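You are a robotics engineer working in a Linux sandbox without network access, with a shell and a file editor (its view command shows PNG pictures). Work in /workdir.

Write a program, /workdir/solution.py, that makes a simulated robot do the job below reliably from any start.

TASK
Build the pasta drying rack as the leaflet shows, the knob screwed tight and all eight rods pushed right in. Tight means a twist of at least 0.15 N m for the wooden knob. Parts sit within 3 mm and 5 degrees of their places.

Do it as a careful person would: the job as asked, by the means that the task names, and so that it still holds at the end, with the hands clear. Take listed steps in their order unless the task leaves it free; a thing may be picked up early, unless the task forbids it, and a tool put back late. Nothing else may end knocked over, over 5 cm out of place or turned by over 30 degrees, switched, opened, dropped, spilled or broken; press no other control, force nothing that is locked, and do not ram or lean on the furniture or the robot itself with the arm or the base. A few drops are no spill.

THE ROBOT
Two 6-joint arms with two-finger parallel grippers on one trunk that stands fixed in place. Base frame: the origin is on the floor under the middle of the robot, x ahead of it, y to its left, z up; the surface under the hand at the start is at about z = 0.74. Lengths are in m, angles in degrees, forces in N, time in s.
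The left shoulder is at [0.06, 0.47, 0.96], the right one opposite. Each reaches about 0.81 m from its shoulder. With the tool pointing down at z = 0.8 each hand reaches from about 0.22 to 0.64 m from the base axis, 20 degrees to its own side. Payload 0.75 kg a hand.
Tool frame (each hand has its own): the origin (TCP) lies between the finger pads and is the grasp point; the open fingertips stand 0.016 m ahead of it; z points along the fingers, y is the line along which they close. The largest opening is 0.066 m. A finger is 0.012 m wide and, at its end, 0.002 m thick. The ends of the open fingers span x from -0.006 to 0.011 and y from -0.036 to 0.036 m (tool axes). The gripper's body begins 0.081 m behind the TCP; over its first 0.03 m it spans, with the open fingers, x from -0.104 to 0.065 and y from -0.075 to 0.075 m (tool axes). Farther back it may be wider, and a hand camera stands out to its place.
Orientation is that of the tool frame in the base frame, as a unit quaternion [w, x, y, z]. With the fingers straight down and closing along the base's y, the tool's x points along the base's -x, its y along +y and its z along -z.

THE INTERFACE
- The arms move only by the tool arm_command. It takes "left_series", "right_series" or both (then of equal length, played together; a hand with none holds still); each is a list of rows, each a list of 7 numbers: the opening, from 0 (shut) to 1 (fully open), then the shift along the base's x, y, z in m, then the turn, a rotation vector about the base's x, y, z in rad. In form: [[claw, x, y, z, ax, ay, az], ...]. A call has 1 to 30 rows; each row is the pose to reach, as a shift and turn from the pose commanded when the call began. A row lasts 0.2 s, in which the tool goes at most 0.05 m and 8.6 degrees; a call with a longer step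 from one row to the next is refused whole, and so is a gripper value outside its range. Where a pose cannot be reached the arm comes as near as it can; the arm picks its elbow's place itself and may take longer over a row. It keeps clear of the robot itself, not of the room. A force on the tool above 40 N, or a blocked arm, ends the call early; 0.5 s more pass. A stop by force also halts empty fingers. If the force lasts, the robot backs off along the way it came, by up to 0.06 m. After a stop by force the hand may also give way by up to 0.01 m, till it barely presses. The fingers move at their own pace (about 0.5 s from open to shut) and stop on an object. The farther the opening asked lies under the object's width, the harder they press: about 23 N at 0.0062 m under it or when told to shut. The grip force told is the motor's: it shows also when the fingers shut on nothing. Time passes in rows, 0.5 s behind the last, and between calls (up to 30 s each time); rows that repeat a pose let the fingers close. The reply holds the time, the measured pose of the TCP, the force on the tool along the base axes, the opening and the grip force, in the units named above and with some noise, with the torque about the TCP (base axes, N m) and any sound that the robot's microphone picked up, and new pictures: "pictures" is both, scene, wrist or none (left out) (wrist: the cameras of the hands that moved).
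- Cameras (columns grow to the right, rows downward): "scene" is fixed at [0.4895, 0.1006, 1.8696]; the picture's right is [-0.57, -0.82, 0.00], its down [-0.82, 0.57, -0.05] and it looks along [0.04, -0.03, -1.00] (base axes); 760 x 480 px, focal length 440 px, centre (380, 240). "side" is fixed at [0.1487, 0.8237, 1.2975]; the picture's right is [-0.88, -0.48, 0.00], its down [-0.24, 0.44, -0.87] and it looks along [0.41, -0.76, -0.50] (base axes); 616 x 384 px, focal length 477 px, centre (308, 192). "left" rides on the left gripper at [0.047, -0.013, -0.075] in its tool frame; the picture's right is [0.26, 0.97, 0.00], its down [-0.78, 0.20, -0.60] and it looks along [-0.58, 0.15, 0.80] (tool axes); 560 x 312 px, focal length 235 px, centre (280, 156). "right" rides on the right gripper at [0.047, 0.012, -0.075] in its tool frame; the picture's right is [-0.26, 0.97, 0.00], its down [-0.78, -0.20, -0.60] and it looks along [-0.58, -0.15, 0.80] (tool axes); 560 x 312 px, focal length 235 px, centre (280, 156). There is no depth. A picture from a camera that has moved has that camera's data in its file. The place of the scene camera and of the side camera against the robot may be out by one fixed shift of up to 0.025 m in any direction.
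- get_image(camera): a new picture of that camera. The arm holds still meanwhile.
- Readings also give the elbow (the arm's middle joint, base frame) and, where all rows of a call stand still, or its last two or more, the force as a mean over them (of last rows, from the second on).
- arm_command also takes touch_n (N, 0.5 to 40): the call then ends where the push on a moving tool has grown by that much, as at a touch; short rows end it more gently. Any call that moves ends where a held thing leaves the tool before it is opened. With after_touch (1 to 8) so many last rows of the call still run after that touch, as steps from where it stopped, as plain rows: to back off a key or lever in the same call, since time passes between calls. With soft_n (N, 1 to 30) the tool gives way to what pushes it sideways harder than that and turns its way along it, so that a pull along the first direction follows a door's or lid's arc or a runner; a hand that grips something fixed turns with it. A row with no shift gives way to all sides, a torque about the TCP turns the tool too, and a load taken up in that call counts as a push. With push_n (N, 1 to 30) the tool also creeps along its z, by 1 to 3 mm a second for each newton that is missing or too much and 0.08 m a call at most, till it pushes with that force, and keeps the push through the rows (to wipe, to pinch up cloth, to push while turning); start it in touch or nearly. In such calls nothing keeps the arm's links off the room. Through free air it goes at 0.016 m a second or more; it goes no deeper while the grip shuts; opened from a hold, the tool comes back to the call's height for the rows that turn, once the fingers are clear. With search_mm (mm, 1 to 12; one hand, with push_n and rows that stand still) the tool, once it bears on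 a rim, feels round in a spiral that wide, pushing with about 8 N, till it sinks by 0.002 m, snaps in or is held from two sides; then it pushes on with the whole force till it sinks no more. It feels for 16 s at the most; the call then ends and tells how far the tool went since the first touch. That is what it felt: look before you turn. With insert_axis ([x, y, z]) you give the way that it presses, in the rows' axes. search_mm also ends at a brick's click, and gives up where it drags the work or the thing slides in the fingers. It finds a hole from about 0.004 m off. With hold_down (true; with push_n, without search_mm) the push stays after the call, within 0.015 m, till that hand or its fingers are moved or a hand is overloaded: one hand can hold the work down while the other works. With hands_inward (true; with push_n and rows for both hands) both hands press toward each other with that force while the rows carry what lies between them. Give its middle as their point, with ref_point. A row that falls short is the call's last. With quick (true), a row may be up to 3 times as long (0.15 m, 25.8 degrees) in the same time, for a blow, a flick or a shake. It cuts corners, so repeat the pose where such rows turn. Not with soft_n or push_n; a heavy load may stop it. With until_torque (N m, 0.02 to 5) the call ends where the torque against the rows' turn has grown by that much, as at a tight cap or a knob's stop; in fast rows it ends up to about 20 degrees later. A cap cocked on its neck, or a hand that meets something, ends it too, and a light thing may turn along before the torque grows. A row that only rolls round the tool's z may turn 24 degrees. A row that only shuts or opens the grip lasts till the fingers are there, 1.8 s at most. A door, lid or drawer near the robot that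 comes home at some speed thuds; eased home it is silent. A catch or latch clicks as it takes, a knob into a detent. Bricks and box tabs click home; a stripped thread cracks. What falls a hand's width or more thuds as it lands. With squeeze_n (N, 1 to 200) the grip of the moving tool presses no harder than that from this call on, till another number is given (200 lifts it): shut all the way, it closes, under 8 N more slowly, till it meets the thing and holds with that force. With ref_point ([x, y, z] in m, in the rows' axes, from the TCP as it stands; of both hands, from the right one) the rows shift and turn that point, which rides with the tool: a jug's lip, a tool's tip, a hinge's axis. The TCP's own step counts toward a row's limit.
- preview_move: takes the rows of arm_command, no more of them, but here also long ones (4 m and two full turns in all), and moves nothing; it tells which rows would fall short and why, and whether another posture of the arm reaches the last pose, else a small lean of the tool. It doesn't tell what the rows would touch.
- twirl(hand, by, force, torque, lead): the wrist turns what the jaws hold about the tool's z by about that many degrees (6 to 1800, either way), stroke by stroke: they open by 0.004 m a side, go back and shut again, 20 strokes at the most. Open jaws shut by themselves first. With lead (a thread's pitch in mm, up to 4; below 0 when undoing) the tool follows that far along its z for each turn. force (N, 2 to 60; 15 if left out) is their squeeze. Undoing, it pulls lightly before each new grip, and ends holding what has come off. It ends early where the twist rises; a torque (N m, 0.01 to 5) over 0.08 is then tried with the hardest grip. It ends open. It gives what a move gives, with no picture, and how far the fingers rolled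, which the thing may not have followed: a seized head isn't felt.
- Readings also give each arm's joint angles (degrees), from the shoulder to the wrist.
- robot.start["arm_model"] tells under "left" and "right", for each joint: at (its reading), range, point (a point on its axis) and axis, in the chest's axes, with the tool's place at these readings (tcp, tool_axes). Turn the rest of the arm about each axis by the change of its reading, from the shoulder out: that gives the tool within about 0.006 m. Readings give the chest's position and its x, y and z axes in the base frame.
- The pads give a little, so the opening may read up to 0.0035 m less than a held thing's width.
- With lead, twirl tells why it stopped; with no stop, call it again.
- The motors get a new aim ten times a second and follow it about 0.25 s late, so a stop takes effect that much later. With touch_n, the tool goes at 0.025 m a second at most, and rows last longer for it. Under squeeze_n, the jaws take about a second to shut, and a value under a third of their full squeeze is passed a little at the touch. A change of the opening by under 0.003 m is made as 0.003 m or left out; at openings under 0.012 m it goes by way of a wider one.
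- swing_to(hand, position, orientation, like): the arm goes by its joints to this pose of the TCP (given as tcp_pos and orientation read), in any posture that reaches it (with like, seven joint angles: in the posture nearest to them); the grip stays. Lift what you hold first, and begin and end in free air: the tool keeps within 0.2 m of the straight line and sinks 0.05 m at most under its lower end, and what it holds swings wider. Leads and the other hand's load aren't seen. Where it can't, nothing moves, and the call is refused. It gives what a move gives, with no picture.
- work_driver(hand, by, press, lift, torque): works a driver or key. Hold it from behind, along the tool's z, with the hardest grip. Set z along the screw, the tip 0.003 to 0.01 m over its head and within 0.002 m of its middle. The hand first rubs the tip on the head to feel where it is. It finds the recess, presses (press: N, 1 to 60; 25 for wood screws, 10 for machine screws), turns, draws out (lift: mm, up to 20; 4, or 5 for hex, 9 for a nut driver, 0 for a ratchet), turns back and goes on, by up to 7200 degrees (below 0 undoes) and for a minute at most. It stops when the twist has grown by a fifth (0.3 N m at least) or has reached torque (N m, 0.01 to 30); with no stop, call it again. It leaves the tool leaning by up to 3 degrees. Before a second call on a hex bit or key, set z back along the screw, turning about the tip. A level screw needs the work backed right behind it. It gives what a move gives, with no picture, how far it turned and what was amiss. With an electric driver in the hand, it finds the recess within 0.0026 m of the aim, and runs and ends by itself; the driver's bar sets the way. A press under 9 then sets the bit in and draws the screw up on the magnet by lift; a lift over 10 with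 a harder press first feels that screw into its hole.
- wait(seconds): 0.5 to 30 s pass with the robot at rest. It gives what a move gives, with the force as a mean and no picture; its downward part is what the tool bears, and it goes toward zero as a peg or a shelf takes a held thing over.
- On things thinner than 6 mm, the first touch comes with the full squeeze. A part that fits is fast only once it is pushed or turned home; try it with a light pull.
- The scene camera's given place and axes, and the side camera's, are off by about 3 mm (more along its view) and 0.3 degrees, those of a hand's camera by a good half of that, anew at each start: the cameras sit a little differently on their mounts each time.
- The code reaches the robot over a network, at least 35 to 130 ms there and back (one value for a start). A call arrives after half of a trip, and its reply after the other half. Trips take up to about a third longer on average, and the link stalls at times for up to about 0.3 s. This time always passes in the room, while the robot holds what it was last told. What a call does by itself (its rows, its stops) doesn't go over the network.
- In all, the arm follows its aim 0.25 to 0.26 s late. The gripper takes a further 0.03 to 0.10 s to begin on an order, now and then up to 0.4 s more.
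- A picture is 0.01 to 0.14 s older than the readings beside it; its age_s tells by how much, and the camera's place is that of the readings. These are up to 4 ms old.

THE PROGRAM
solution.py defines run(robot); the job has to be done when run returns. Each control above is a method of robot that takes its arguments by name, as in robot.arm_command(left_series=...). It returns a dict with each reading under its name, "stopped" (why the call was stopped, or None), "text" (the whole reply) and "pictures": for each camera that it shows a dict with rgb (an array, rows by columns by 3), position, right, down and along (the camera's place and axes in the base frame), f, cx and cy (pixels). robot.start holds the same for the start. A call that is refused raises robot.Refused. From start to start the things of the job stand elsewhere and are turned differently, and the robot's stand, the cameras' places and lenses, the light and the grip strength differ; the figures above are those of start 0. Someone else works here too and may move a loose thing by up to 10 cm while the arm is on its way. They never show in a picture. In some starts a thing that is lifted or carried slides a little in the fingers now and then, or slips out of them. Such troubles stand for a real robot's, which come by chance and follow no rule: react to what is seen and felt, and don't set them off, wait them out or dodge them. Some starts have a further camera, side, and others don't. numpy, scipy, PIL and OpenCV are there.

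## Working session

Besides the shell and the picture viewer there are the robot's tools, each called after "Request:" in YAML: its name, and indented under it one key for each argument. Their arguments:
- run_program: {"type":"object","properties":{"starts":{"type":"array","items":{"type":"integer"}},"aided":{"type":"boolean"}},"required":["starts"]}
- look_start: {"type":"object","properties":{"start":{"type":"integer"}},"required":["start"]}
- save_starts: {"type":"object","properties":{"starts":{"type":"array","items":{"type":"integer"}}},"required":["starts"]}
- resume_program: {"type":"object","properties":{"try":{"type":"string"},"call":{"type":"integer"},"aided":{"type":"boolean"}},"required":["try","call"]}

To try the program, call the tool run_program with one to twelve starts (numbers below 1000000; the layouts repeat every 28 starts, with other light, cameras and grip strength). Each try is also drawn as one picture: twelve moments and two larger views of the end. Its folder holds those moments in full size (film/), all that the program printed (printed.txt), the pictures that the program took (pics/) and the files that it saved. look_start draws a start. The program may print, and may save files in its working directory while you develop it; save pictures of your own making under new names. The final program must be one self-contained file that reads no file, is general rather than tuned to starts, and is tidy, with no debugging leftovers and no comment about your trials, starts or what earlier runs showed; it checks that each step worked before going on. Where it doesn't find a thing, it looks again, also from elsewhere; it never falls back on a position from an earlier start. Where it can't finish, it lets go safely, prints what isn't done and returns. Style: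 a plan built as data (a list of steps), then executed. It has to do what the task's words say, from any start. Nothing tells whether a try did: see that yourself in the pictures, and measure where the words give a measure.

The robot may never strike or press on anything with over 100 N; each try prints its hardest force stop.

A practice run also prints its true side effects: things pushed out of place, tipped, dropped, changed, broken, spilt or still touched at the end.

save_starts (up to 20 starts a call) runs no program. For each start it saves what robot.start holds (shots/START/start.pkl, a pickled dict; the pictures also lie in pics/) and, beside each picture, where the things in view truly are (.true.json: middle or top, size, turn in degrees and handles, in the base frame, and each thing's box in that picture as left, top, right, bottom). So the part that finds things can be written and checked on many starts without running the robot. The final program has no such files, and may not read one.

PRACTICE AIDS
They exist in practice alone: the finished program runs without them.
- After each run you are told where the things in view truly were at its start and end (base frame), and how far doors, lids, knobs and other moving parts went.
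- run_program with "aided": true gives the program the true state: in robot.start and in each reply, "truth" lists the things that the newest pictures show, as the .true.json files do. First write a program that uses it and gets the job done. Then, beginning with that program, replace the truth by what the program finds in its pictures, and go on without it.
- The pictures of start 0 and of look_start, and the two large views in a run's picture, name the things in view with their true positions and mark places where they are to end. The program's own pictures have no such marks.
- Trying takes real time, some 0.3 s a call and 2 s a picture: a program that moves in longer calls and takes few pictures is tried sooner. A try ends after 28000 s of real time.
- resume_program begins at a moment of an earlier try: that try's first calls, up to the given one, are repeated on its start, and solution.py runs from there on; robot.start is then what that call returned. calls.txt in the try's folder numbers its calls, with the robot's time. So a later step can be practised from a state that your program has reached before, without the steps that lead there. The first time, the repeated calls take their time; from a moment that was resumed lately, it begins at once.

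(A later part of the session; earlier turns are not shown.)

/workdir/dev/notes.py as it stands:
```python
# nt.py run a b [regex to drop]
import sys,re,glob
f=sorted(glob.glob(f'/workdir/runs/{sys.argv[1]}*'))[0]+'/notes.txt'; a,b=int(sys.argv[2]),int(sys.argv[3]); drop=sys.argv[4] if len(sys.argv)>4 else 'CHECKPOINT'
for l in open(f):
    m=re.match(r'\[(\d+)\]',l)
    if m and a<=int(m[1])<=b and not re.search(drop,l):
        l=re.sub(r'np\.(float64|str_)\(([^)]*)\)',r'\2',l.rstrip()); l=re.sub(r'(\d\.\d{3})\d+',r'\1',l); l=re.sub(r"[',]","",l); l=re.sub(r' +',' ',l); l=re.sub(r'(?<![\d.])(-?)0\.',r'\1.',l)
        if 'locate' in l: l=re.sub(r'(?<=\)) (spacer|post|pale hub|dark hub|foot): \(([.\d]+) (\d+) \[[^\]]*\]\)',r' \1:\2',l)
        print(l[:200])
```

Request:
run_program:
  starts: [196,197,198,199,202,203,204,206,209,212,216,222]
  aided: true

```text
start 196: the program ran to its end; ended at 621 s after 271 calls; force stops 0; side effects: none; picture: runs/034_start196/film.png
truly, at the start (base frame, m): marble foot middle [0.481, 0.09, 0.752], turned 59.0 degrees; square post middle [0.815, 0.269, 0.886], turned -117.0 degrees; pale hub middle [0.668, 0.109, 0.753], turned -173.0 degrees; green spacer middle [0.557, -0.363, 0.751], turned 119.0 degrees; dark hub middle [0.697, 0.429, 0.753], turned -40.0 degrees; rod middle [0.529, 0.435, 0.76], turned -93.0 degrees; rod middle [0.527, 0.395, 0.76], turned -93.0 degrees; rod middle [0.525, 0.355, 0.76], turned -93.0 degrees; rod middle [0.523, 0.315, 0.76], turned -93.0 degrees; rod middle [0.559, -0.163, 0.76], turned -113.0 degrees; rod middle [0.544, -0.2, 0.76], turned -113.0 degrees; rod middle [0.528, -0.237, 0.76], turned -113.0 degrees; rod middle [0.513, -0.273, 0.76], turned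 -113.0 degrees; wooden knob middle [0.766, -0.37, 0.755], turned -179.0 degrees; rod rest middle [0.536, -0.218, 0.749], turned -113.0 degrees
truly, at the end (base frame, m): marble foot middle [0.327, 0.079, 0.752], turned 57.0 degrees; square post middle [0.327, 0.079, 0.88], turned 146.0 degrees; pale hub middle [0.327, 0.079, 0.942], turned 146.0 degrees; green spacer middle [0.525, -0.329, 0.754], turned 170.0 degrees; dark hub middle [0.697, 0.429, 0.753], turned -40.0 degrees; rod middle [0.529, 0.435, 0.76], turned -93.0 degrees; rod middle [0.527, 0.395, 0.76], turned -93.0 degrees; rod middle [0.525, 0.355, 0.76], turned -93.0 degrees; rod middle [0.523, 0.315, 0.76], turned -93.0 degrees; rod middle [0.559, -0.163, 0.76], turned -113.0 degrees; rod middle [0.544, -0.2, 0.76], turned -113.0 degrees; rod middle [0.528, -0.237, 0.76], turned -113.0 degrees; rod middle [0.513, -0.273, 0.76], turned -113.0 degrees; wooden knob middle [0.766, -0.37, 0.755], turned -179.0 degrees; rod rest middle [0.526, 0.375, 0.749], turned -93.0 degrees
Stopped: the spacer is out of reach. Not done: slide the spacer onto the post; slide the dark hub onto the post; set the knob on the post.

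start 197: the program ran to its end; ended at 969 s after 440 calls; force stops 0; side effects: none; picture: runs/034_start197/film.png
truly, at the start (base frame, m): marble foot middle [0.53, 0.114, 0.752], turned 89.0 degrees; square post middle [0.706, 0.257, 0.886], turned -73.0 degrees; pale hub middle [0.519, -0.107, 0.753], turned 54.0 degrees; green spacer middle [0.562, -0.26, 0.751], turned 4.0 degrees; dark hub middle [0.582, 0.349, 0.753], turned -105.0 degrees; rod middle [0.41, 0.355, 0.76], turned -81.0 degrees; rod middle [0.416, 0.315, 0.76], turned -81.0 degrees; rod middle [0.422, 0.276, 0.76], turned -81.0 degrees; rod middle [0.428, 0.236, 0.76], turned -81.0 degrees; rod middle [0.392, -0.238, 0.76], turned -108.0 degrees; rod middle [0.38, -0.276, 0.76], turned -108.0 degrees; rod middle [0.368, -0.314, 0.76], turned -108.0 degrees; rod middle [0.355, -0.352, 0.76], turned -108.0 degrees; wooden knob middle [0.682, -0.498, 0.755], turned -16.0 degrees; rod rest middle [0.374, -0.295, 0.749], turned -108.0 degrees; rod rest middle [0.419, 0.295, 0.749], turned -81.0 degrees
truly, at the end (base frame, m): marble foot middle [0.304, 0.066, 0.752], turned 85.0 degrees; square post middle [0.304, 0.067, 0.88], turned 175.0 degrees; pale hub middle [0.304, 0.067, 0.942], turned -6.0 degrees; green spacer middle [0.304, 0.066, 0.966], turned 85.0 degrees; dark hub middle [0.304, 0.067, 0.99], turned -141.0 degrees; rod middle [0.412, 0.355, 0.76], turned -81.0 degrees; rod middle [0.418, 0.316, 0.76], turned -81.0 degrees; rod middle [0.421, 0.267, 0.763], turned -92.0 degrees; rod middle [0.43, 0.237, 0.76], turned -81.0 degrees; rod middle [0.392, -0.238, 0.76], turned -108.0 degrees; rod middle [0.38, -0.276, 0.76], turned -108.0 degrees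; rod middle [0.368, -0.314, 0.76], turned -108.0 degrees; rod middle [0.355, -0.352, 0.76], turned -108.0 degrees; wooden knob middle [0.826, -0.503, 0.755], turned -177.0 degrees; rod rest middle [0.374, -0.295, 0.749], turned -108.0 degrees; rod rest middle [0.421, 0.296, 0.749], turned -81.0 degrees
Stopped: the knob is out of reach. Not done: set the knob on the post.

start 198: the program ran to its end; ended at 1640 s after 780 calls; force stops 0; side effects: none; picture: runs/034_start198/film.png
truly, at the start (base frame, m): marble foot middle [0.376, 0.097, 0.752], turned 90.0 degrees; square post middle [0.789, 0.274, 0.886], turned -80.0 degrees; pale hub middle [0.541, 0.068, 0.753], turned 116.0 degrees; green spacer middle [0.643, -0.374, 0.751], turned 167.0 degrees; dark hub middle [0.522, 0.425, 0.753], turned -30.0 degrees; rod middle [0.442, 0.331, 0.76], turned -94.0 degrees; rod middle [0.44, 0.291, 0.76], turned -94.0 degrees; rod middle [0.437, 0.251, 0.76], turned -94.0 degrees; rod middle [0.434, 0.211, 0.76], turned -94.0 degrees; rod middle [0.479, -0.184, 0.76], turned -103.0 degrees; rod middle [0.47, -0.223, 0.76], turned -103.0 degrees; rod middle [0.461, -0.262, 0.76], turned -103.0 degrees; rod middle [0.452, -0.301, 0.76], turned -103.0 degrees; wooden knob middle [0.771, -0.317, 0.755], turned -101.0 degrees; rod rest middle [0.466, -0.242, 0.749], turned -103.0 degrees; rod rest middle [0.438, 0.271, 0.749], turned -94.0 degrees
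truly, at the end (base frame, m): marble foot middle [0.376, 0.097, 0.752], turned 90.0 degrees; square post middle [0.376, 0.097, 0.88], turned -179.0 degrees; pale hub middle [0.376, 0.097, 0.942], turned -180.0 degrees; green spacer middle [0.376, 0.096, 0.966], turned -180.0 degrees; dark hub middle [0.376, 0.097, 0.99], turned 136.0 degrees; rod middle [0.442, 0.331, 0.76], turned -94.0 degrees; rod middle [0.44, 0.291, 0.76], turned -94.0 degrees; rod middle [0.437, 0.251, 0.76], turned -94.0 degrees; rod middle [0.434, 0.211, 0.76], turned -94.0 degrees; rod middle [0.479, -0.184, 0.76], turned -103.0 degrees; rod middle [0.47, -0.223, 0.76], turned -103.0 degrees; rod middle [0.461, -0.262, 0.76], turned -103.0 degrees; rod middle [0.452, -0.301, 0.76], turned -103.0 degrees; wooden knob middle [0.376, 0.097, 1.024], turned -83.0 degrees; rod rest middle [0.438, 0.271, 0.749], turned -94.0 degrees
The rack is built.

start 199: the program ran to its end; ended at 1512 s after 634 calls; force stops 0; side effects: none; picture: runs/034_start199/film.png
truly, at the start (base frame, m): marble foot middle [0.565, 0.003, 0.752], turned 44.0 degrees; square post middle [0.641, 0.238, 0.886], turned -85.0 degrees; pale hub middle [0.498, -0.156, 0.753], turned -96.0 degrees; green spacer middle [0.405, -0.161, 0.751], turned -121.0 degrees; dark hub middle [0.463, 0.453, 0.753], turned -73.0 degrees; rod middle [0.393, 0.306, 0.76], turned -92.0 degrees; rod middle [0.391, 0.266, 0.76], turned -92.0 degrees; rod middle [0.39, 0.226, 0.76], turned -92.0 degrees; rod middle [0.389, 0.186, 0.76], turned -92.0 degrees; rod middle [0.526, -0.274, 0.76], turned -80.0 degrees; rod middle [0.533, -0.314, 0.76], turned -80.0 degrees; rod middle [0.541, -0.353, 0.76],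 turned -80.0 degrees; rod middle [0.548, -0.392, 0.76], turned -80.0 degrees; wooden knob middle [0.701, -0.498, 0.755], turned 122.0 degrees; rod rest middle [0.537, -0.333, 0.749], turned -80.0 degrees; rod rest middle [0.391, 0.246, 0.749], turned -92.0 degrees
truly, at the end (base frame, m): marble foot middle [0.33, -0.079, 0.752], turned 45.0 degrees; square post middle [0.33, -0.079, 0.88], turned 135.0 degrees; pale hub middle [0.33, -0.079, 0.942], turned -44.0 degrees; green spacer middle [0.33, -0.079, 0.966], turned -45.0 degrees; dark hub middle [0.33, -0.08, 0.99], turned 0.0 degrees; rod middle [0.393, 0.306, 0.76], turned -92.0 degrees; rod middle [0.391, 0.266, 0.76], turned -92.0 degrees; rod middle [0.39, 0.226, 0.76], turned -92.0 degrees; rod middle [0.389, 0.186, 0.76], turned -92.0 degrees; rod middle [0.526, -0.274, 0.76], turned -80.0 degrees; rod middle [0.533, -0.314, 0.76], turned -80.0 degrees; rod middle [0.541, -0.353, 0.76], turned -80.0 degrees; rod middle [0.548, -0.392, 0.76], turned -80.0 degrees; wooden knob middle [0.184, -0.171, 0.755], turned -111.0 degrees; rod rest middle [0.391, 0.246, 0.749], turned -92.0 degrees
Stopped: the knob is nowhere to be seen. Not done: set the knob on the post.

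start 202: the program ran to its end; ended at 1012 s after 458 calls; force stops 0; side effects: sp knob is still touched; picture: runs/034_start202/film.png
truly, at the start (base frame, m): marble foot middle [0.384, -0.108, 0.752], turned -178.0 degrees; square post middle [0.671, 0.243, 0.886], turned -117.0 degrees; pale hub middle [0.628, -0.408, 0.753], turned 89.0 degrees; green spacer middle [0.593, -0.167, 0.751], turned 148.0 degrees; dark hub middle [0.656, 0.352, 0.753], turned -95.0 degrees; rod middle [0.344, 0.192, 0.76], turned -76.0 degrees; rod middle [0.354, 0.153, 0.76], turned -76.0 degrees; rod middle [0.364, 0.114, 0.76], turned -76.0 degrees; rod middle [0.374, 0.076, 0.76], turned -76.0 degrees; rod middle [0.467, -0.255, 0.76], turned -97.0 degrees; rod middle [0.461, -0.295, 0.76], turned -97.0 degrees; rod middle [0.456, -0.335, 0.76], turned -97.0 degrees; rod middle [0.451, -0.374, 0.76], turned -97.0 degrees; wooden knob middle [0.683, -0.477, 0.755], turned 134.0 degrees; rod rest middle [0.359, 0.134, 0.749], turned -76.0 degrees; rod rest middle [0.459, -0.315, 0.749], turned -97.0 degrees
truly, at the end (base frame, m): marble foot middle [0.384, -0.108, 0.752], turned -178.0 degrees; square post middle [0.383, -0.108, 0.88], turned -178.0 degrees; pale hub middle [0.384, -0.108, 0.942], turned 92.0 degrees; green spacer middle [0.383, -0.108, 0.966], turned 93.0 degrees; dark hub middle [0.383, -0.108, 0.99], turned -132.0 degrees; rod middle [0.344, 0.192, 0.76], turned -76.0 degrees; rod middle [0.354, 0.153, 0.76], turned -76.0 degrees; rod middle [0.364, 0.114, 0.76], turned -76.0 degrees; rod middle [0.374, 0.076, 0.76], turned -76.0 degrees; rod middle [0.467, -0.255, 0.76], turned -97.0 degrees; rod middle [0.461, -0.295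, 0.76], turned -97.0 degrees; rod middle [0.456, -0.335, 0.76], turned -97.0 degrees; rod middle [0.451, -0.374, 0.76], turned -97.0 degrees; wooden knob middle [0.282, -0.517, 1.07], turned 107.0 degrees; rod rest middle [0.459, -0.315, 0.749], turned -97.0 degrees
Stopped: the knob and its place are not both to be seen. Not done: set the knob on the post.

start 203: the program ran to its end; ended at 982 s after 446 calls; force stops 0; side effects: none; picture: runs/034_start203/film.png
truly, at the start (base frame, m): marble foot middle [0.586, 0.158, 0.752], turned 70.0 degrees; square post middle [0.656, 0.318, 0.886], turned -90.0 degrees; pale hub middle [0.605, -0.054, 0.753], turned 156.0 degrees; green spacer middle [0.456, -0.051, 0.751], turned 23.0 degrees; dark hub middle [0.7, 0.554, 0.753], turned -33.0 degrees; rod middle [0.428, 0.425, 0.76], turned -58.0 degrees; rod middle [0.449, 0.392, 0.76], turned -58.0 degrees; rod middle [0.471, 0.358, 0.76], turned -58.0 degrees; rod middle [0.492, 0.324, 0.76], turned -58.0 degrees; rod middle [0.432, -0.17, 0.76], turned -115.0 degrees; rod middle [0.415, -0.207, 0.76], turned -115.0 degrees; rod middle [0.398, -0.243, 0.76], turned -115.0 degrees; rod middle [0.381, -0.279, 0.76], turned -115.0 degrees; wooden knob middle [0.664, -0.16, 0.755], turned -69.0 degrees; rod rest middle [0.406, -0.225, 0.749], turned -115.0 degrees; rod rest middle [0.46, 0.375, 0.749], turned -58.0 degrees
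truly, at the end (base frame, m): marble foot middle [0.325, 0.08, 0.752], turned 76.0 degrees; square post middle [0.325, 0.079, 0.88], turned 168.0 degrees; pale hub middle [0.325, 0.079, 0.942], turned 167.0 degrees; green spacer middle [0.324, 0.079, 0.966], turned -102.0 degrees; dark hub middle [0.324, 0.08, 0.99], turned -147.0 degrees; rod middle [0.428, 0.425, 0.76], turned -58.0 degrees; rod middle [0.449, 0.392, 0.76], turned -58.0 degrees; rod middle [0.471, 0.358, 0.76], turned -58.0 degrees; rod middle [0.492, 0.324, 0.76], turned -58.0 degrees; rod middle [0.432, -0.17, 0.76], turned -115.0 degrees; rod middle [0.415, -0.207, 0.76], turned -115.0 degrees; rod middle [0.398, -0.243, 0.76], turned -115.0 degrees; rod middle [0.381, -0.279, 0.76], turned -115.0 degrees; wooden knob middle [0.325, 0.079, 1.024], turned -36.0 degrees; rod rest middle [0.46, 0.375, 0.749], turned -58.0 degrees
The rack is built.

start 204: the program ran to its end; ended at 1432 s after 690 calls; force stops 0; side effects: none; picture: runs/034_start204/film.png
truly, at the start (base frame, m): marble foot middle [0.531, 0.158, 0.752], turned -106.0 degrees; square post middle [0.666, 0.385, 0.886], turned -95.0 degrees; pale hub middle [0.577, -0.175, 0.753], turned -24.0 degrees; green spacer middle [0.615, -0.323, 0.751], turned -69.0 degrees; dark hub middle [0.662, 0.516, 0.753], turned 111.0 degrees; rod middle [0.485, 0.441, 0.76], turned -87.0 degrees; rod middle [0.487, 0.401, 0.76], turned -87.0 degrees; rod middle [0.489, 0.361, 0.76], turned -87.0 degrees; rod middle [0.491, 0.321, 0.76], turned -87.0 degrees; rod middle [0.377, -0.118, 0.76], turned -78.0 degrees; rod middle [0.386, -0.157, 0.76], turned -78.0 degrees; rod middle [0.394, -0.196, 0.76],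 turned -78.0 degrees; rod middle [0.402, -0.236, 0.76], turned -78.0 degrees; wooden knob middle [0.672, -0.299, 0.755], turned 126.0 degrees; rod rest middle [0.39, -0.177, 0.749], turned -78.0 degrees; rod rest middle [0.488, 0.381, 0.749], turned -87.0 degrees
truly, at the end (base frame, m): marble foot middle [0.32, 0.078, 0.752], turned -110.0 degrees; square post middle [0.32, 0.078, 0.88], turned -20.0 degrees; pale hub middle [0.32, 0.078, 0.942], turned -20.0 degrees; green spacer middle [0.32, 0.079, 0.966], turned -19.0 degrees; dark hub middle [0.32, 0.079, 0.99], turned 115.0 degrees; rod middle [0.485, 0.441, 0.76], turned -87.0 degrees; rod middle [0.487, 0.401, 0.76], turned -88.0 degrees; rod middle [0.489, 0.36, 0.76], turned -87.0 degrees; rod middle [0.491, 0.321, 0.76], turned -87.0 degrees; rod middle [0.377, -0.118, 0.76], turned -78.0 degrees; rod middle [0.386, -0.157, 0.76], turned -78.0 degrees; rod middle [0.394, -0.196, 0.76], turned -78.0 degrees; rod middle [0.402, -0.236, 0.76], turned -78.0 degrees; wooden knob middle [0.32, 0.079, 1.024], turned 80.0 degrees; rod rest middle [0.488, 0.381, 0.749], turned -87.0 degrees
The rack is built.

start 206: the program ran to its end; ended at 1053 s after 458 calls; force stops 0; side effects: none; picture: runs/034_start206/film.png
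truly, at the start (base frame, m): marble foot middle [0.506, 0.003, 0.752], turned 2.0 degrees; square post middle [0.716, 0.159, 0.886], turned -76.0 degrees; pale hub middle [0.534, -0.144, 0.753], turned 9.0 degrees; green spacer middle [0.626, -0.103, 0.751], turned -174.0 degrees; dark hub middle [0.579, 0.18, 0.753], turned 166.0 degrees; rod middle [0.407, 0.342, 0.76], turned -92.0 degrees; rod middle [0.406, 0.302, 0.76], turned -92.0 degrees; rod middle [0.405, 0.262, 0.76], turned -92.0 degrees; rod middle [0.404, 0.222, 0.76], turned -92.0 degrees; rod middle [0.488, -0.271, 0.76], turned -94.0 degrees; rod middle [0.485, -0.31, 0.76], turned -94.0 degrees; rod middle [0.481, -0.35, 0.76], turned -94.0 degrees; rod middle [0.478, -0.39, 0.76], turned -94.0 degrees; wooden knob middle [0.63, -0.369, 0.755], turned -165.0 degrees; rod rest middle [0.406, 0.282, 0.749], turned -92.0 degrees; rod rest middle [0.483, -0.33, 0.749], turned -94.0 degrees
truly, at the end (base frame, m): marble foot middle [0.299, -0.063, 0.752], turned -12.0 degrees; square post middle [0.299, -0.064, 0.88], turned 168.0 degrees; pale hub middle [0.299, -0.063, 0.942], turned -102.0 degrees; green spacer middle [0.3, -0.064, 0.966], turned -102.0 degrees; dark hub middle [0.299, -0.063, 0.99], turned 123.0 degrees; rod middle [0.407, 0.342, 0.76], turned -92.0 degrees; rod middle [0.406, 0.302, 0.76], turned -92.0 degrees; rod middle [0.405, 0.262, 0.76], turned -92.0 degrees; rod middle [0.404, 0.222, 0.76], turned -92.0 degrees; rod middle [0.488, -0.271, 0.76], turned -94.0 degrees; rod middle [0.485, -0.31, 0.76], turned -94.0 degrees; rod middle [0.481, -0.35, 0.76], turned -94.0 degrees; rod middle [0.478, -0.39, 0.76], turned -94.0 degrees; wooden knob middle [0.299, -0.064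, 1.024], turned -128.0 degrees; rod rest middle [0.406, 0.282, 0.749], turned -92.0 degrees; rod rest middle [0.483, -0.33, 0.749], turned -94.0 degrees
The rack is built.

start 209: the program ran to its end; ended at 947 s after 304 calls; force stops 0; side effects: none; picture: runs/034_start209/film.png
truly, at the start (base frame, m): marble foot middle [0.529, 0.175, 0.752], turned 12.0 degrees; square post middle [0.661, 0.485, 0.886], turned -119.0 degrees; pale hub middle [0.619, -0.017, 0.753], turned 86.0 degrees; green spacer middle [0.422, -0.217, 0.751], turned 12.0 degrees; dark hub middle [0.5, 0.578, 0.753], turned 45.0 degrees; rod middle [0.417, 0.443, 0.76], turned -73.0 degrees; rod middle [0.429, 0.405, 0.76], turned -73.0 degrees; rod middle [0.441, 0.367, 0.76], turned -73.0 degrees; rod middle [0.453, 0.329, 0.76], turned -73.0 degrees; rod middle [0.429, 0.009, 0.76], turned -63.0 degrees; rod middle [0.447, -0.027, 0.76], turned -63.0 degrees; rod middle [0.466, -0.062, 0.76], turned -63.0 degrees; rod middle [0.484, -0.098, 0.76], turned -63.0 degrees; wooden knob middle [0.737, -0.189, 0.755], turned -109.0 degrees; rod rest middle [0.457, -0.045, 0.749], turned -63.0 degrees; rod rest middle [0.435, 0.386, 0.749], turned -73.0 degrees
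truly, at the end (base frame, m): marble foot middle [0.345, 0.124, 0.752], turned 20.0 degrees; square post middle [0.345, 0.124, 0.88], turned -160.0 degrees; pale hub middle [0.502, 0.071, 0.765], turned 78.0 degrees; green spacer middle [0.422, -0.217, 0.751], turned 12.0 degrees; dark hub middle [0.5, 0.578, 0.753], turned 45.0 degrees; rod middle [0.417, 0.443, 0.76], turned -73.0 degrees; rod middle [0.429, 0.405, 0.76], turned -73.0 degrees; rod middle [0.441, 0.367, 0.76], turned -73.0 degrees; rod middle [0.453, 0.329, 0.76], turned -73.0 degrees; rod middle [0.422, 0.006, 0.76], turned 113.0 degrees; rod middle [0.435, -0.034, 0.76], turned -63.0 degrees; rod middle [0.465, -0.062, 0.76], turned -63.0 degrees; rod middle [0.484, -0.098, 0.76], turned -63.0 degrees; wooden knob middle [0.737, -0.189, 0.755], turned -109.0 degrees; rod rest middle [0.435, 0.386, 0.749], turned -73.0 degrees
Stopped: the pale hub is nowhere to be seen. Not done: slide the pale hub onto the post; slide the spacer onto the post; slide the dark hub onto the post; set the knob on the post.

start 212: the program ran to its end; ended at 812 s after 376 calls; force stops 0; side effects: none; picture: runs/034_start212/film.png
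truly, at the start (base frame, m): marble foot middle [0.449, 0.121, 0.752], turned -176.0 degrees; square post middle [0.669, 0.369, 0.886], turned -112.0 degrees; pale hub middle [0.521, -0.156, 0.753], turned -179.0 degrees; green spacer middle [0.572, -0.075, 0.751], turned 160.0 degrees; dark hub middle [0.61, 0.214, 0.753], turned 159.0 degrees; rod middle [0.408, 0.422, 0.76], turned -118.0 degrees; rod middle [0.389, 0.387, 0.76], turned -118.0 degrees; rod middle [0.371, 0.351, 0.76], turned -118.0 degrees; rod middle [0.352, 0.316, 0.76], turned -118.0 degrees; rod middle [0.358, -0.154, 0.76], turned -82.0 degrees; rod middle [0.364, -0.193, 0.76], turned -82.0 degrees; rod middle [0.37, -0.233, 0.76], turned -82.0 degrees; rod middle [0.375, -0.273, 0.76], turned -82.0 degrees; wooden knob middle [0.716, -0.229, 0.755], turned 179.0 degrees; rod rest middle [0.367, -0.213, 0.749], turned -82.0 degrees; rod rest middle [0.38, 0.369, 0.749], turned -118.0 degrees
truly, at the end (base frame, m): marble foot middle [0.289, 0.065, 0.752], turned -178.0 degrees; square post middle [0.288, 0.065, 0.88], turned -177.0 degrees; pale hub middle [0.288, 0.065, 0.942], turned -178.0 degrees; green spacer middle [0.288, 0.065, 0.966], turned 3.0 degrees; dark hub middle [0.288, 0.065, 0.99], turned 138.0 degrees; rod middle [0.408, 0.422, 0.76], turned -118.0 degrees; rod middle [0.389, 0.387, 0.76], turned -118.0 degrees; rod middle [0.371, 0.351, 0.76], turned -118.0 degrees; rod middle [0.352, 0.316, 0.76], turned -118.0 degrees; rod middle [0.358, -0.154, 0.76], turned -82.0 degrees; rod middle [0.364, -0.193, 0.76], turned -82.0 degrees; rod middle [0.37, -0.233, 0.76], turned -82.0 degrees; rod middle [0.375, -0.273, 0.76], turned -82.0 degrees; wooden knob middle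 [0.738, -0.231, 0.756], turned -163.0 degrees; rod rest middle [0.38, 0.369, 0.749], turned -118.0 degrees
Stopped: the knob is out of reach. Not done: set the knob on the post.

start 216: the program ran to its end; ended at 1002 s after 449 calls; force stops 0; side effects: none; picture: runs/034_start216/film.png
truly, at the start (base frame, m): marble foot middle [0.593, 0.068, 0.752], turned 126.0 degrees; square post middle [0.687, 0.382, 0.886], turned -83.0 degrees; pale hub middle [0.376, 0.037, 0.753], turned 38.0 degrees; green spacer middle [0.435, -0.039, 0.751], turned -24.0 degrees; dark hub middle [0.766, 0.534, 0.753], turned 119.0 degrees; rod middle [0.469, 0.388, 0.76], turned -105.0 degrees; rod middle [0.458, 0.349, 0.76], turned -105.0 degrees; rod middle [0.448, 0.31, 0.76], turned -105.0 degrees; rod middle [0.437, 0.272, 0.76], turned -105.0 degrees; rod middle [0.544, -0.156, 0.76], turned -93.0 degrees; rod middle [0.542, -0.196, 0.76], turned -93.0 degrees; rod middle [0.54, -0.236, 0.76], turned -93.0 degrees; rod middle [0.537, -0.276, 0.76], turned -93.0 degrees; wooden knob middle [0.673, -0.316, 0.755], turned -82.0 degrees; rod rest middle [0.453, 0.33, 0.749], turned -105.0 degrees; rod rest middle [0.541, -0.216, 0.749], turned -93.0 degrees
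truly, at the end (base frame, m): marble foot middle [0.333, 0.093, 0.752], turned 116.0 degrees; square post middle [0.333, 0.093, 0.88], turned 116.0 degrees; pale hub middle [0.333, 0.093, 0.942], turned -155.0 degrees; green spacer middle [0.333, 0.093, 0.966], turned -154.0 degrees; dark hub middle [0.333, 0.093, 0.99], turned 72.0 degrees; rod middle [0.469, 0.388, 0.76], turned -105.0 degrees; rod middle [0.458, 0.349, 0.76], turned -105.0 degrees; rod middle [0.448, 0.31, 0.76], turned -105.0 degrees; rod middle [0.437, 0.272, 0.76], turned -105.0 degrees; rod middle [0.548, -0.161, 0.76], turned -97.0 degrees; rod middle [0.544, -0.2, 0.76], turned -96.0 degrees; rod middle [0.539, -0.241, 0.76], turned -97.0 degrees; rod middle [0.536, -0.282, 0.76], turned -96.0 degrees; wooden knob middle [0.655, -0.267, 0.756], turned 7.0 degrees; rod rest middle [0.453, 0.33, 0.749], turned -105.0 degrees
Stopped: the knob is out of reach. Not done: set the knob on the post.

start 222: the program ran to its end; ended at 430 s after 151 calls; force stops 0; side effects: none; picture: runs/034_start222/film.png
truly, at the start (base frame, m): marble foot middle [0.413, 0.031, 0.752], turned -73.0 degrees; square post middle [0.681, 0.244, 0.886], turned -55.0 degrees; pale hub middle [0.623, 0.013, 0.753], turned 111.0 degrees; green spacer middle [0.572, -0.116, 0.751], turned 68.0 degrees; dark hub middle [0.777, 0.401, 0.753], turned -60.0 degrees; rod middle [0.421, 0.317, 0.76], turned -97.0 degrees; rod middle [0.416, 0.278, 0.76], turned -97.0 degrees; rod middle [0.412, 0.238, 0.76], turned -97.0 degrees; rod middle [0.407, 0.198, 0.76], turned -97.0 degrees; rod middle [0.458, -0.198, 0.76], turned -82.0 degrees; rod middle [0.464, -0.237, 0.76], turned -82.0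 degrees; rod middle [0.469, -0.277, 0.76], turned -82.0 degrees; rod middle [0.474, -0.317, 0.76], turned -82.0 degrees; wooden knob middle [0.49, -0.478, 0.755], turned 171.0 degrees; rod rest middle [0.466, -0.257, 0.749], turned -82.0 degrees; rod rest middle [0.414, 0.258, 0.749], turned -97.0 degrees
truly, at the end (base frame, m): marble foot middle [0.317, -0.073, 0.752], turned -76.0 degrees; square post middle [0.652, 0.099, 0.779], turned 124.0 degrees; pale hub middle [0.623, 0.013, 0.753], turned 111.0 degrees; green spacer middle [0.572, -0.116, 0.751], turned 68.0 degrees; dark hub middle [0.777, 0.401, 0.753], turned -60.0 degrees; rod middle [0.421, 0.317, 0.76], turned -97.0 degrees; rod middle [0.416, 0.278, 0.76], turned -97.0 degrees; rod middle [0.412, 0.238, 0.76], turned -97.0 degrees; rod middle [0.407, 0.198, 0.76], turned -97.0 degrees; rod middle [0.458, -0.198, 0.76], turned -82.0 degrees; rod middle [0.464, -0.237, 0.76], turned -82.0 degrees; rod middle [0.469, -0.277, 0.76], turned -82.0 degrees; rod middle [0.474, -0.317, 0.76], turned -82.0 degrees; wooden knob middle [0.49, -0.478, 0.755], turned 171.0 degrees; rod rest middle [0.414, 0.258, 0.749], turned -97.0 degrees
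Stopped: the post is out of reach. Not done: stand the post in the foot; slide the pale hub onto the post; slide the spacer onto the post; slide the dark hub onto the post; set the knob on the post.
```

```bash
cd /workdir; for d in runs/034*; do echo "== $d"; grep "DROPPED\|TROUBLE\|fetch\|shift\|STOP" $d/notes.txt | grep -v "TROUBLE dropped" | sed -E 's/^\[([0-9]+)\] /\1:/; s/DROPPED (.*) \[.*\] \(\[.*, ([0-9.]+)\], .*, ([0-9]+)\)/\nDROP \1 z\2 tilt\3/; s/fetch [a-z ]+ ([0-9.]+) (l|r)[a-z]+ \[.*\] ([0-9]+)/f\1\2t\3/; s/TROUBLE the /!/' | tr '\n' ' ' | sed 's/DROP /\n  /g' | cut -c1-420; echo; done
```

```text
== runs/034_start196
67:f4.3lt80 86: 
  post z0.887 tilt0 99:f3.0lt90 135:shift pale hub 154:f0.3lt40 168: 
  pale hub z0.753 tilt0 181:f1.0lt40 217:f1.0rt35 233: 
  spacer z0.754 tilt90 246:shift spacer 246:!spacer is out of reach  253:shift spacer 253:!spacer is out of reach  259:shift spacer 259:!spacer is out of reach  265:shift spacer 265:!spacer is out of reach  271:shift spacer 271:!spacer is out of reach  

== runs/034_start197
69:f0.0lt55 87: 
  post z0.905 tilt16 110:!post and its place are not both to be seen  128:!post and its place are not both to be seen  173:f0.4rt35 189: 
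  pale hub z0.753 tilt0 203:f0.9rt35 239:f0.0rt40 253:DROPPED spacer [ 0.56 -0.26  0.78] None 267:f2.4rt30 319:f0.1lt35 334: 
  dark hub z0.753 tilt0 348:f0.8lt45 380:f1.3rt30 398: 
  knob z0.755 tilt180 414:shift knob 414:!knob is out of reach  422:shift knob 422:!knob is out of reach  428:shift knob 428:!knob is out of reach  434:shift knob 434:!knob is out of reach  440:shift knob 440:!knob is out of reach  

== runs/034_start198
47:f0.2lt80 66: 
  post z0.886 tilt0 85:f1.2lt70 129:f0.1lt35 146: 
  pale hub z0.753 tilt0 162:f2.4lt30 197:f1.7rt45 217: 
  spacer z0.751 tilt0 231:f2.6rt45 274:f0.0lt40 294: 
  dark hub z0.753 tilt0 308:f0.8lt40 360:f8.4rt50 365:!fingers have no room at the knob  375:f8.9rt50 542:!knob does not go in  668:!knob does not go in  

== runs/034_start199
58:DROPPED spacer [ 0.42 -0.15  0.77] None 121:f0.0lt35 139: 
  post z0.907 tilt17 157:shift post 172:f7.3lt0 219:f0.3rt30 234: 
  pale hub z0.753 tilt0 248:f1.1rt35 282:f0.0rt40 320:f0.0lt40 337: 
  dark hub z0.753 tilt0 350:f0.8lt40 386:f0.8rt20 401: 
  knob z0.755 tilt0 417:shift knob 429:TROUBLE there is no place to put the knob down  548:!knob is not in its place  576:!knob is nowhere to be seen  604:!knob is nowhere to be seen  632:!knob is nowhere to be seen  

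== runs/034_start202
42:f0.0lt80 95:f1.1rt35 114: 
  pale hub z0.753 tilt0 128:f1.9rt35 162:f0.3rt30 179: 
  spacer z0.751 tilt0 193:f3.0rt45 232:shift dark hub 250: 
  dark hub z0.753 tilt0 264:shift dark hub 283:f10.7lt35 318:f0.3rt20 335: 
  knob z0.758 tilt124 349:shift knob 362:!fingers did not close on the knob  371:shift knob 384:TROUBLE there is no place to put the knob down  420:!knob and its place are not both to be seen  438:!knob and its place are not both to be seen  455:!knob and its place are not both to be seen  

== runs/034_start203
73:f0.0lt80 121:f0.7rt45 138: 
  pale hub z0.753 tilt0 152:f3.0rt40 200:f0.1rt40 217: 
  spacer z0.754 tilt90 235:shift spacer 247:TROUBLE there is no place to put the spacer down  289:f0.3lt40 305: 
  dark hub z0.753 tilt0 319:f0.5lt40 358:f2.2rt35 373: 
  knob z0.756 tilt74 386:shift knob 400:TROUBLE there is no place to put the knob down  

== runs/034_start204
71:f0.0lt30 86: 
  post z0.903 tilt15 120:shift post 120:!post is out of reach  128:shift post 128:!post is out of reach  134:f1.9lt0 175:f0.0rt40 189: 
  pale hub z0.753 tilt0 204:f1.5rt30 235:f2.2rt30 249: 
  spacer z0.751 tilt0 261:f4.2rt30 319:f0.4lt30 335: 
  dark hub z0.753 tilt0 348:f0.4lt40 391:f2.0rt35 411: 
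  knob z0.756 tilt74 424:shift knob 438:TROUBLE there is no place to put the knob down  631:!knob does not go in  

== runs/034_start206
66:f1.7lt80 86: 
  post z0.905 tilt1 120:f3.7lt80 178:f0.1rt35 181:!pale hub is not where it was  194:f1.3rt35 239:f0.3rt45 255: 
  spacer z0.751 tilt0 270:f0.9rt40 304:f0.5lt30 322: 
  dark hub z0.753 tilt0 335:f2.5lt30 383:f0.0rt10 399: 
  knob z0.755 tilt0 413:f1.2rt20 

== runs/034_start209
52:!foot did not come along  87:f0.0lt50 124:shift pale hub 141:f3.0lt40 159: 
  pale hub z0.765 tilt28 187:!pale hub is nowhere to be seen  216:!pale hub is nowhere to be seen  245:!pale hub is nowhere to be seen  272:!pale hub is nowhere to be seen  302:!pale hub is nowhere to be seen  

== runs/034_start212
67:f0.0lt80 124:f0.0rt40 138: 
  pale hub z0.753 tilt0 152:f1.2rt40 188:f0.1rt40 203:DROPPED spacer [ 0.56 -0.06  0.79] None 218:f1.7rt30 256:f0.7lt30 273: 
  dark hub z0.753 tilt0 287:f0.9lt35 320:f3.6rt40 336: 
  knob z0.756 tilt74 350:shift knob 350:!knob is out of reach  358:shift knob 358:!knob is out of reach  364:shift knob 364:!knob is out of reach  370:shift knob 370:!knob is out of reach  376:shift knob 376:!knob is out of reach  

== runs/034_start216
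64: 
  pale hub z0.753 tilt0 124:f0.0lt35 186:f2.1lt30 225:f1.7lt40 241: 
  spacer z0.751 tilt180 255:f3.0rt45 291:f2.0lt45 305: 
  dark hub z0.753 tilt0 347:f1.4lt40 382:f3.0rt35 397: 
  knob z0.758 tilt124 411:shift knob 411:!knob is out of reach  418:shift knob 418:!knob is out of reach  424:f14.1rt20 434:!fingers did not close on the knob  443:shift knob 443:!knob is out of reach  449:shift knob 449:!knob is out of reach  

== runs/034_start222
72:f0.0lt70 92: 
  post z0.779 tilt92 125:shift post 125:!post is out of reach  133:shift post 133:!post is out of reach  139:shift post 139:!post is out of reach  145:shift post 145:!post is out of reach  151:shift post 151:!post is out of reach  
```

```bash
cd /workdir; python3 dev/notes.py 034_start198 375 780 'settle|review|locate' | cut -c1-150 | awk '{ if ($2=="enter" && $3>1) next; print }' | head -120
```

```text
[375] fetch knob 8.9 right [ 3.92 9.35 26.13] 50
[388] closed knob 30.8 26.7 [3.5 .24 .03] ([.772 -.316 .757] -100.0 0)
[390] CHECKPOINT knob picked 390
[392] vantage left 2.6 ([.3 .0] 92 20 192 .0)
[397] misfit 20.3 1.9 .6 27 ([.38 .099 1.053] -90.0 13) ([.376 .097 .88] -179.0 0)
[404] misfit 2.4 1.6 1.1 9 ([.377 .099 1.035] -90.0 13) ([.376 .097 .88] -179.0 0)
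[410] misfit 3.4 .9 1.4 10 ([.377 .098 1.036] -89.0 14) ([.376 .097 .88] -179.0 0)
[414] misfit 3.2 .7 1.6 10 ([.377 .098 1.037] -90.0 15) ([.376 .097 .88] -179.0 0)
[417] enter 1 True -1.4 1.4 .5 ([.378 .098 1.032] -89.0 16)
[426] misfit 19.1 1.5 .2 26 ([.377 .096 1.051] -88.0 15) ([.377 .097 .88] -179.0 0)
[433] misfit -.0 1.9 2.0 6 ([.379 .096 1.034] -89.0 15) ([.377 .097 .88] -179.0 0)
[441] misfit 3.7 .4 .7 10 ([.377 .097 1.038] -89.0 17) ([.377 .097 .88] -179.0 0)
[442] enter 1 True -.9 2.3 .8 ([.378 .099 1.033] -88.0 18)
[451] misfit 15.3 2.3 .5 22 ([.377 .101 1.048] -86.0 17) ([.377 .097 .88] -179.0 0)
[456] misfit 2.9 .8 2.0 9 ([.377 .098 1.037] -89.0 17) ([.377 .097 .88] -179.0 0)
[464] misfit 4.2 1.1 2.4 11 ([.377 .098 1.037] -88.0 18) ([.377 .097 .88] -179.0 0)
[472] misfit 5.6 2.1 2.3 12 ([.378 .098 1.039] -89.0 16) ([.377 .097 .88] -179.0 0)
[479] enter 1 True -1.2 2.1 .8 ([.378 .098 1.032] -89.0 16)
[488] misfit 14.9 1.9 1.8 21 ([.378 .099 1.049] -87.0 15) ([.377 .097 .88] -179.0 0)
[495] misfit 3.2 .5 1.9 10 ([.378 .098 1.037] -89.0 16) ([.377 .097 .88] -179.0 0)
[503] misfit 4.2 1.8 1.8 11 ([.378 .097 1.038] -89.0 17) ([.377 .097 .88] -179.0 0)
[511] misfit 4.6 .4 .3 11 ([.378 .098 1.039] -89.0 17) ([.377 .097 .88] -179.0 0)
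[512] enter 1 True -1.2 1.0 .1 ([.378 .099 1.032] -88.0 16)
[521] misfit 16.3 1.6 3.2 23 ([.378 .099 1.049] -86.0 16) ([.377 .097 .88] -179.0 0)
[526] misfit 3.9 1.3 .5 10 ([.378 .098 1.038] -88.0 16) ([.377 .097 .88] -179.0 0)
[534] misfit 4.7 1.2 .4 11 ([.376 .097 1.038] -87.0 16) ([.377 .097 .88] -179.0 0)
[535] enter 1 True -1.6 1.1 .4 ([.377 .098 1.032] -87.0 17)
[542] TROUBLE the knob does not go in
[549] CHECKPOINT knob picked 549
[551] vantage left 3.4 ([.3 .0] 101 5 192 .0)
[556] misfit 23.8 2.4 1.3 30 ([.378 .1 1.056] -117.0 16) ([.376 .097 .88] -180.0 0)
[563] misfit 4.4 4.4 1.5 11 ([.38 .095 1.037] -118.0 15) ([.376 .097 .88] -180.0 0)
[571] misfit 1.7 2.2 .5 8 ([.376 .097 1.035] -118.0 14) ([.376 .097 .88] -180.0 0)
[579] misfit 1.4 1.3 .9 8 ([.377 .097 1.034] -118.0 14) ([.376 .097 .88] -180.0 0)
[580] enter 1 True -.6 2.4 .7 ([.38 .096 1.032] -118.0 15)
[585] misfit 17.5 3.3 1.2 24 ([.379 .095 1.051] -118.0 15) ([.376 .097 .88] -180.0 0)
[588] misfit 6.4 1.5 .3 13 ([.377 .097 1.039] -117.0 16) ([.376 .097 .88] -180.0 0)
[592] misfit 2.7 .2 .3 9 ([.378 .098 1.035] -117.0 16) ([.376 .097 .88] -180.0 0)
[593] enter 1 True -.3 .9 .6 ([.379 .097 1.032] -117.0 16)
[601] misfit 25.8 2.8 1.4 32 ([.381 .096 1.057] -117.0 16) ([.376 .097 .88] -180.0 0)
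[608] misfit 5.8 4.6 .2 12 ([.382 .095 1.038] -117.0 16) ([.376 .096 .88] -180.0 0)
[616] misfit 3.2 1.2 .8 10 ([.379 .098 1.036] -117.0 15) ([.376 .096 .88] -180.0 0)
[617] enter 1 True .0 2.4 .9 ([.38 .097 1.033] -116.0 17)
[622] misfit 21.9 3.8 2.0 28 ([.379 .094 1.054] -116.0 16) ([.377 .096 .88] -180.0 0)
[629] misfit 1.0 1.2 1.2 8 ([.379 .097 1.034] -117.0 14) ([.377 .096 .88] -180.0 0)
[633] misfit 4.0 1.0 .3 11 ([.377 .098 1.036] -117.0 15) ([.377 .096 .88] -180.0 0)
[634] enter 1 True -.1 2.1 1.1 ([.38 .097 1.032] -117.0 16)
[640] misfit 15.5 4.4 .7 22 ([.38 .098 1.049] -115.0 15) ([.377 .096 .88] -180.0 0)
[647] misfit 2.6 2.1 .2 9 ([.376 .097 1.036] -117.0 15) ([.377 .096 .88] -180.0 0)
[653] misfit 6.8 6.1 12.3 13 ([.378 .098 1.038] -117.0 16) ([.377 .096 .88] -180.0 0)
[660] misfit 8.6 2.0 1.2 15 ([.377 .096 1.04] -111.0 8) ([.377 .096 .88] -180.0 0)
[664] enter 1 True -.3 1.7 .9 ([.379 .097 1.031] -110.0 10)
[668] TROUBLE the knob does not go in
[675] CHECKPOINT knob picked 675
[677] vantage left 3.7 ([.1 .0] 82 -4 192 .1)
[683] misfit 19.8 3.8 2.7 26 ([.379 .101 1.052] -79.0 9) ([.377 .096 .88] -180.0 0)
[690] misfit -.1 3.1 .9 6 ([.379 .096 1.032] -79.0 6) ([.377 .096 .88] -180.0 0)
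[698] misfit 1.6 1.2 1.0 8 ([.378 .099 1.033] -79.0 6) ([.377 .096 .88] -180.0 0)
[706] misfit -1.3 .8 1.8 5 ([.378 .098 1.031] -78.0 6) ([.377 .096 .88] -180.0 0)
[713] enter 1 True .6 2.4 1.1 ([.379 .099 1.031] -79.0 6)
[721] misfit 16.2 5.0 8.5 23 ([.38 .096 1.048] -79.0 5) ([.377 .097 .88] -179.0 0)
[729] misfit 20.0 .8 .6 26 ([.377 .098 1.052] -81.0 4) ([.377 .097 .88] -179.0 0)
[736] misfit 5.1 1.9 .2 12 ([.378 .098 1.037] -81.0 5) ([.377 .097 .88] -179.0 0)
[744] misfit 4.2 .2 .4 11 ([.376 .098 1.036] -80.0 5) ([.377 .097 .88] -179.0 0)
[745] enter 1 True -1.4 1.5 .7 ([.376 .1 1.031] -80.0 4)
[754] misfit 21.7 1.4 .3 28 ([.376 .099 1.054] -79.0 4) ([.377 .096 .88] -179.0 0)
[759] misfit 4.6 1.3 .4 11 ([.376 .098 1.036] -81.0 5) ([.377 .096 .88] -179.0 0)
[765] misfit 5.7 .5 .2 12 ([.376 .098 1.038] -82.0 5) ([.377 .096 .88] -179.0 0)
[766] enter 1 True -6.4 .4 .5 ([.376 .097 1.025] -82.0 4)
[769] entered True -6.8 2.1 .4 ([.377 .097 1.025] -82.0 4)
[771] pushed 5 [-.08 .38 .15] ([.375 .098 1.025] -82.0 4)
[776] shortfall knob [-.84 .47 1.6 ] True ([.376 .097 1.024] -83.0 0) ([.376 .097 .88] -179.0 0)
[776] CHECKPOINT set the knob on the post 776
[780] real 2482 cpu 290 sim 1640.0
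```

```bash
cd /workdir; python3 dev/notes.py 034_start198 376 412 'settle|review' | cut -c1-200; cat dev/zoom.py dev/pics.py
```

```text
[379] locate [right] 1.5 {knob: (.64 57 [1.0 -1.1 .8 -.0 -.2 -.7])}
[381] locate [right] 1.5 {knob: (.62 62 [-.7 1.1 -.6 .1 -.1 -1.4])}
[387] locate [right] .7 {knob: (.49 56 [-1.2 -.6 .4 .0 -.2 -.5])}
[388] closed knob 30.8 26.7 [3.5 .24 .03] ([.772 -.316 .757] -100.0 0)
[390] locate [right] 1.0 {knob: (.5 46 [-1.7 -.0 -.2 2.6 -2.0 -3.3])}
[390] locate [right] 4.0 {knob: (.64 41 [-2.4 .1 -.5 -3.8 12.9 2.7])}
[390] CHECKPOINT knob picked 390
[392] vantage left 2.6 ([.3 .0] 92 20 192 .0)
[397] locate [right left] 1 {knob: (.48 50 [-.4 .0 1.0 .4 -.5 .1]) dark hub:.76 spacer:.77 pale hub:.73 post:.69 foot:0}
[397] locate [right left] 4 {knob: (.52 54 [-.0 -.0 .9 3.0 4.5 2.6]) dark hub:.76 spacer:.77 pale hub:.73 post:.6 foot:0}
[397] locate [right left] 9 {knob: (.53 52 [.3 .1 -2.4 14.0 -6.1 12.9]) dark hub:.76 spacer:.77 pale hub:.73 post:.63 foot:0}
[397] misfit 20.3 1.9 .6 27 ([.38 .099 1.053] -90.0 13) ([.376 .097 .88] -179.0 0)
[404] locate [right left] 1 {knob: (.5 54 [.3 -.0 -.4 .2 .7 .3]) dark hub:.82 spacer:.76 pale hub:.72 post:.62 foot:0}
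[404] locate [right left] 4 {knob: (.49 52 [.3 -.2 -.2 -3.1 1.5 -1.4]) dark hub:.82 spacer:.76 pale hub:.72 post:.61 foot:0}
[404] locate [right left] 9 {knob: (.48 50 [.3 .0 -.4 2.2 1.7 1.5]) dark hub:.82 spacer:.76 pale hub:.72 post:.6 foot:0}
[404] misfit 2.4 1.6 1.1 9 ([.377 .099 1.035] -90.0 13) ([.376 .097 .88] -179.0 0)
[410] locate [right left] 1 {knob: (.52 55 [-.2 .2 -.2 -.1 1.2 -1.1]) dark hub:.81 spacer:.76 pale hub:.73 post:.73 foot:0}
[410] locate [right left] 4 {knob: (.51 54 [-.1 -.1 -.3 -2.9 1.5 -2.6]) dark hub:.82 spacer:.79 pale hub:.73 post:.76 foot:0}
[410] locate [right left] 9 {knob: (.51 54 [-.2 .1 .3 4.4 4.4 2.9]) dark hub:.82 spacer:.79 pale hub:.73 post:.73 foot:0}
[410] misfit 3.4 .9 1.4 10 ([.377 .098 1.036] -89.0 14) ([.376 .097 .88] -179.0 0)
# zoom.py run cols scale call:index:x0,y0,x1,y1 ...  (crop of kept fit overlays, in 560x312 px coordinates)
from load import *
F=pickle.load(open(rundir(sys.argv[1])+'/fits.pkl','rb')); sc=float(sys.argv[3]); ims=[]
for a in sys.argv[4:]:
    c,i,b=a.split(':'); x0,y0,x1,y1=[2*int(v) for v in b.split(',')]
    im=cv2.imdecode(np.frombuffer([f for f in F if f[0]==int(c)][int(i)][2],np.uint8),1)[y0:y1,x0:x1]
    ims.append(cv2.resize((255*(im/255.)**.7).astype(np.uint8),None,fx=sc/2,fy=sc/2,interpolation=cv2.INTER_CUBIC))
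sheet(ims,int(sys.argv[2]))
# pics.py run cols scale call[:camera][:x0,y0,x1,y1]...
from load import *
L=getlog(sys.argv[1]); sc=float(sys.argv[3]); ims=[]
for a in sys.argv[4:]:
    a=a.split(':'); P=L[int(a[0])][2]['pictures']
    for c,p in P.items():
        if len(a)>1 and a[1] and a[1]!=c: continue
        im=dec(p)['rgb'][...,::-1]
        if len(a)>2: x0,y0,x1,y1=map(int,a[2].split(',')); im=im[y0:y1,x0:x1]
        im=cv2.resize(im,None,fx=sc,fy=sc,interpolation=cv2.INTER_CUBIC if sc>1 else cv2.INTER_AREA); cv2.putText(im,f'{a[0]} {c}',(5,18),0,.6,(0,255,255),2); ims.append(im)
sheet(ims,int(sys.argv[2]))
```

```bash
cd /workdir; python3 dev/zoom.py 034_start198 3 3.5 387:0:190,30,330,170 390:0:190,30,330,170 390:1:190,30,330,170 404:0:190,30,330,170 404:1:200,40,340,180 769:0:190,30,330,170
```

```text
(no output)
```

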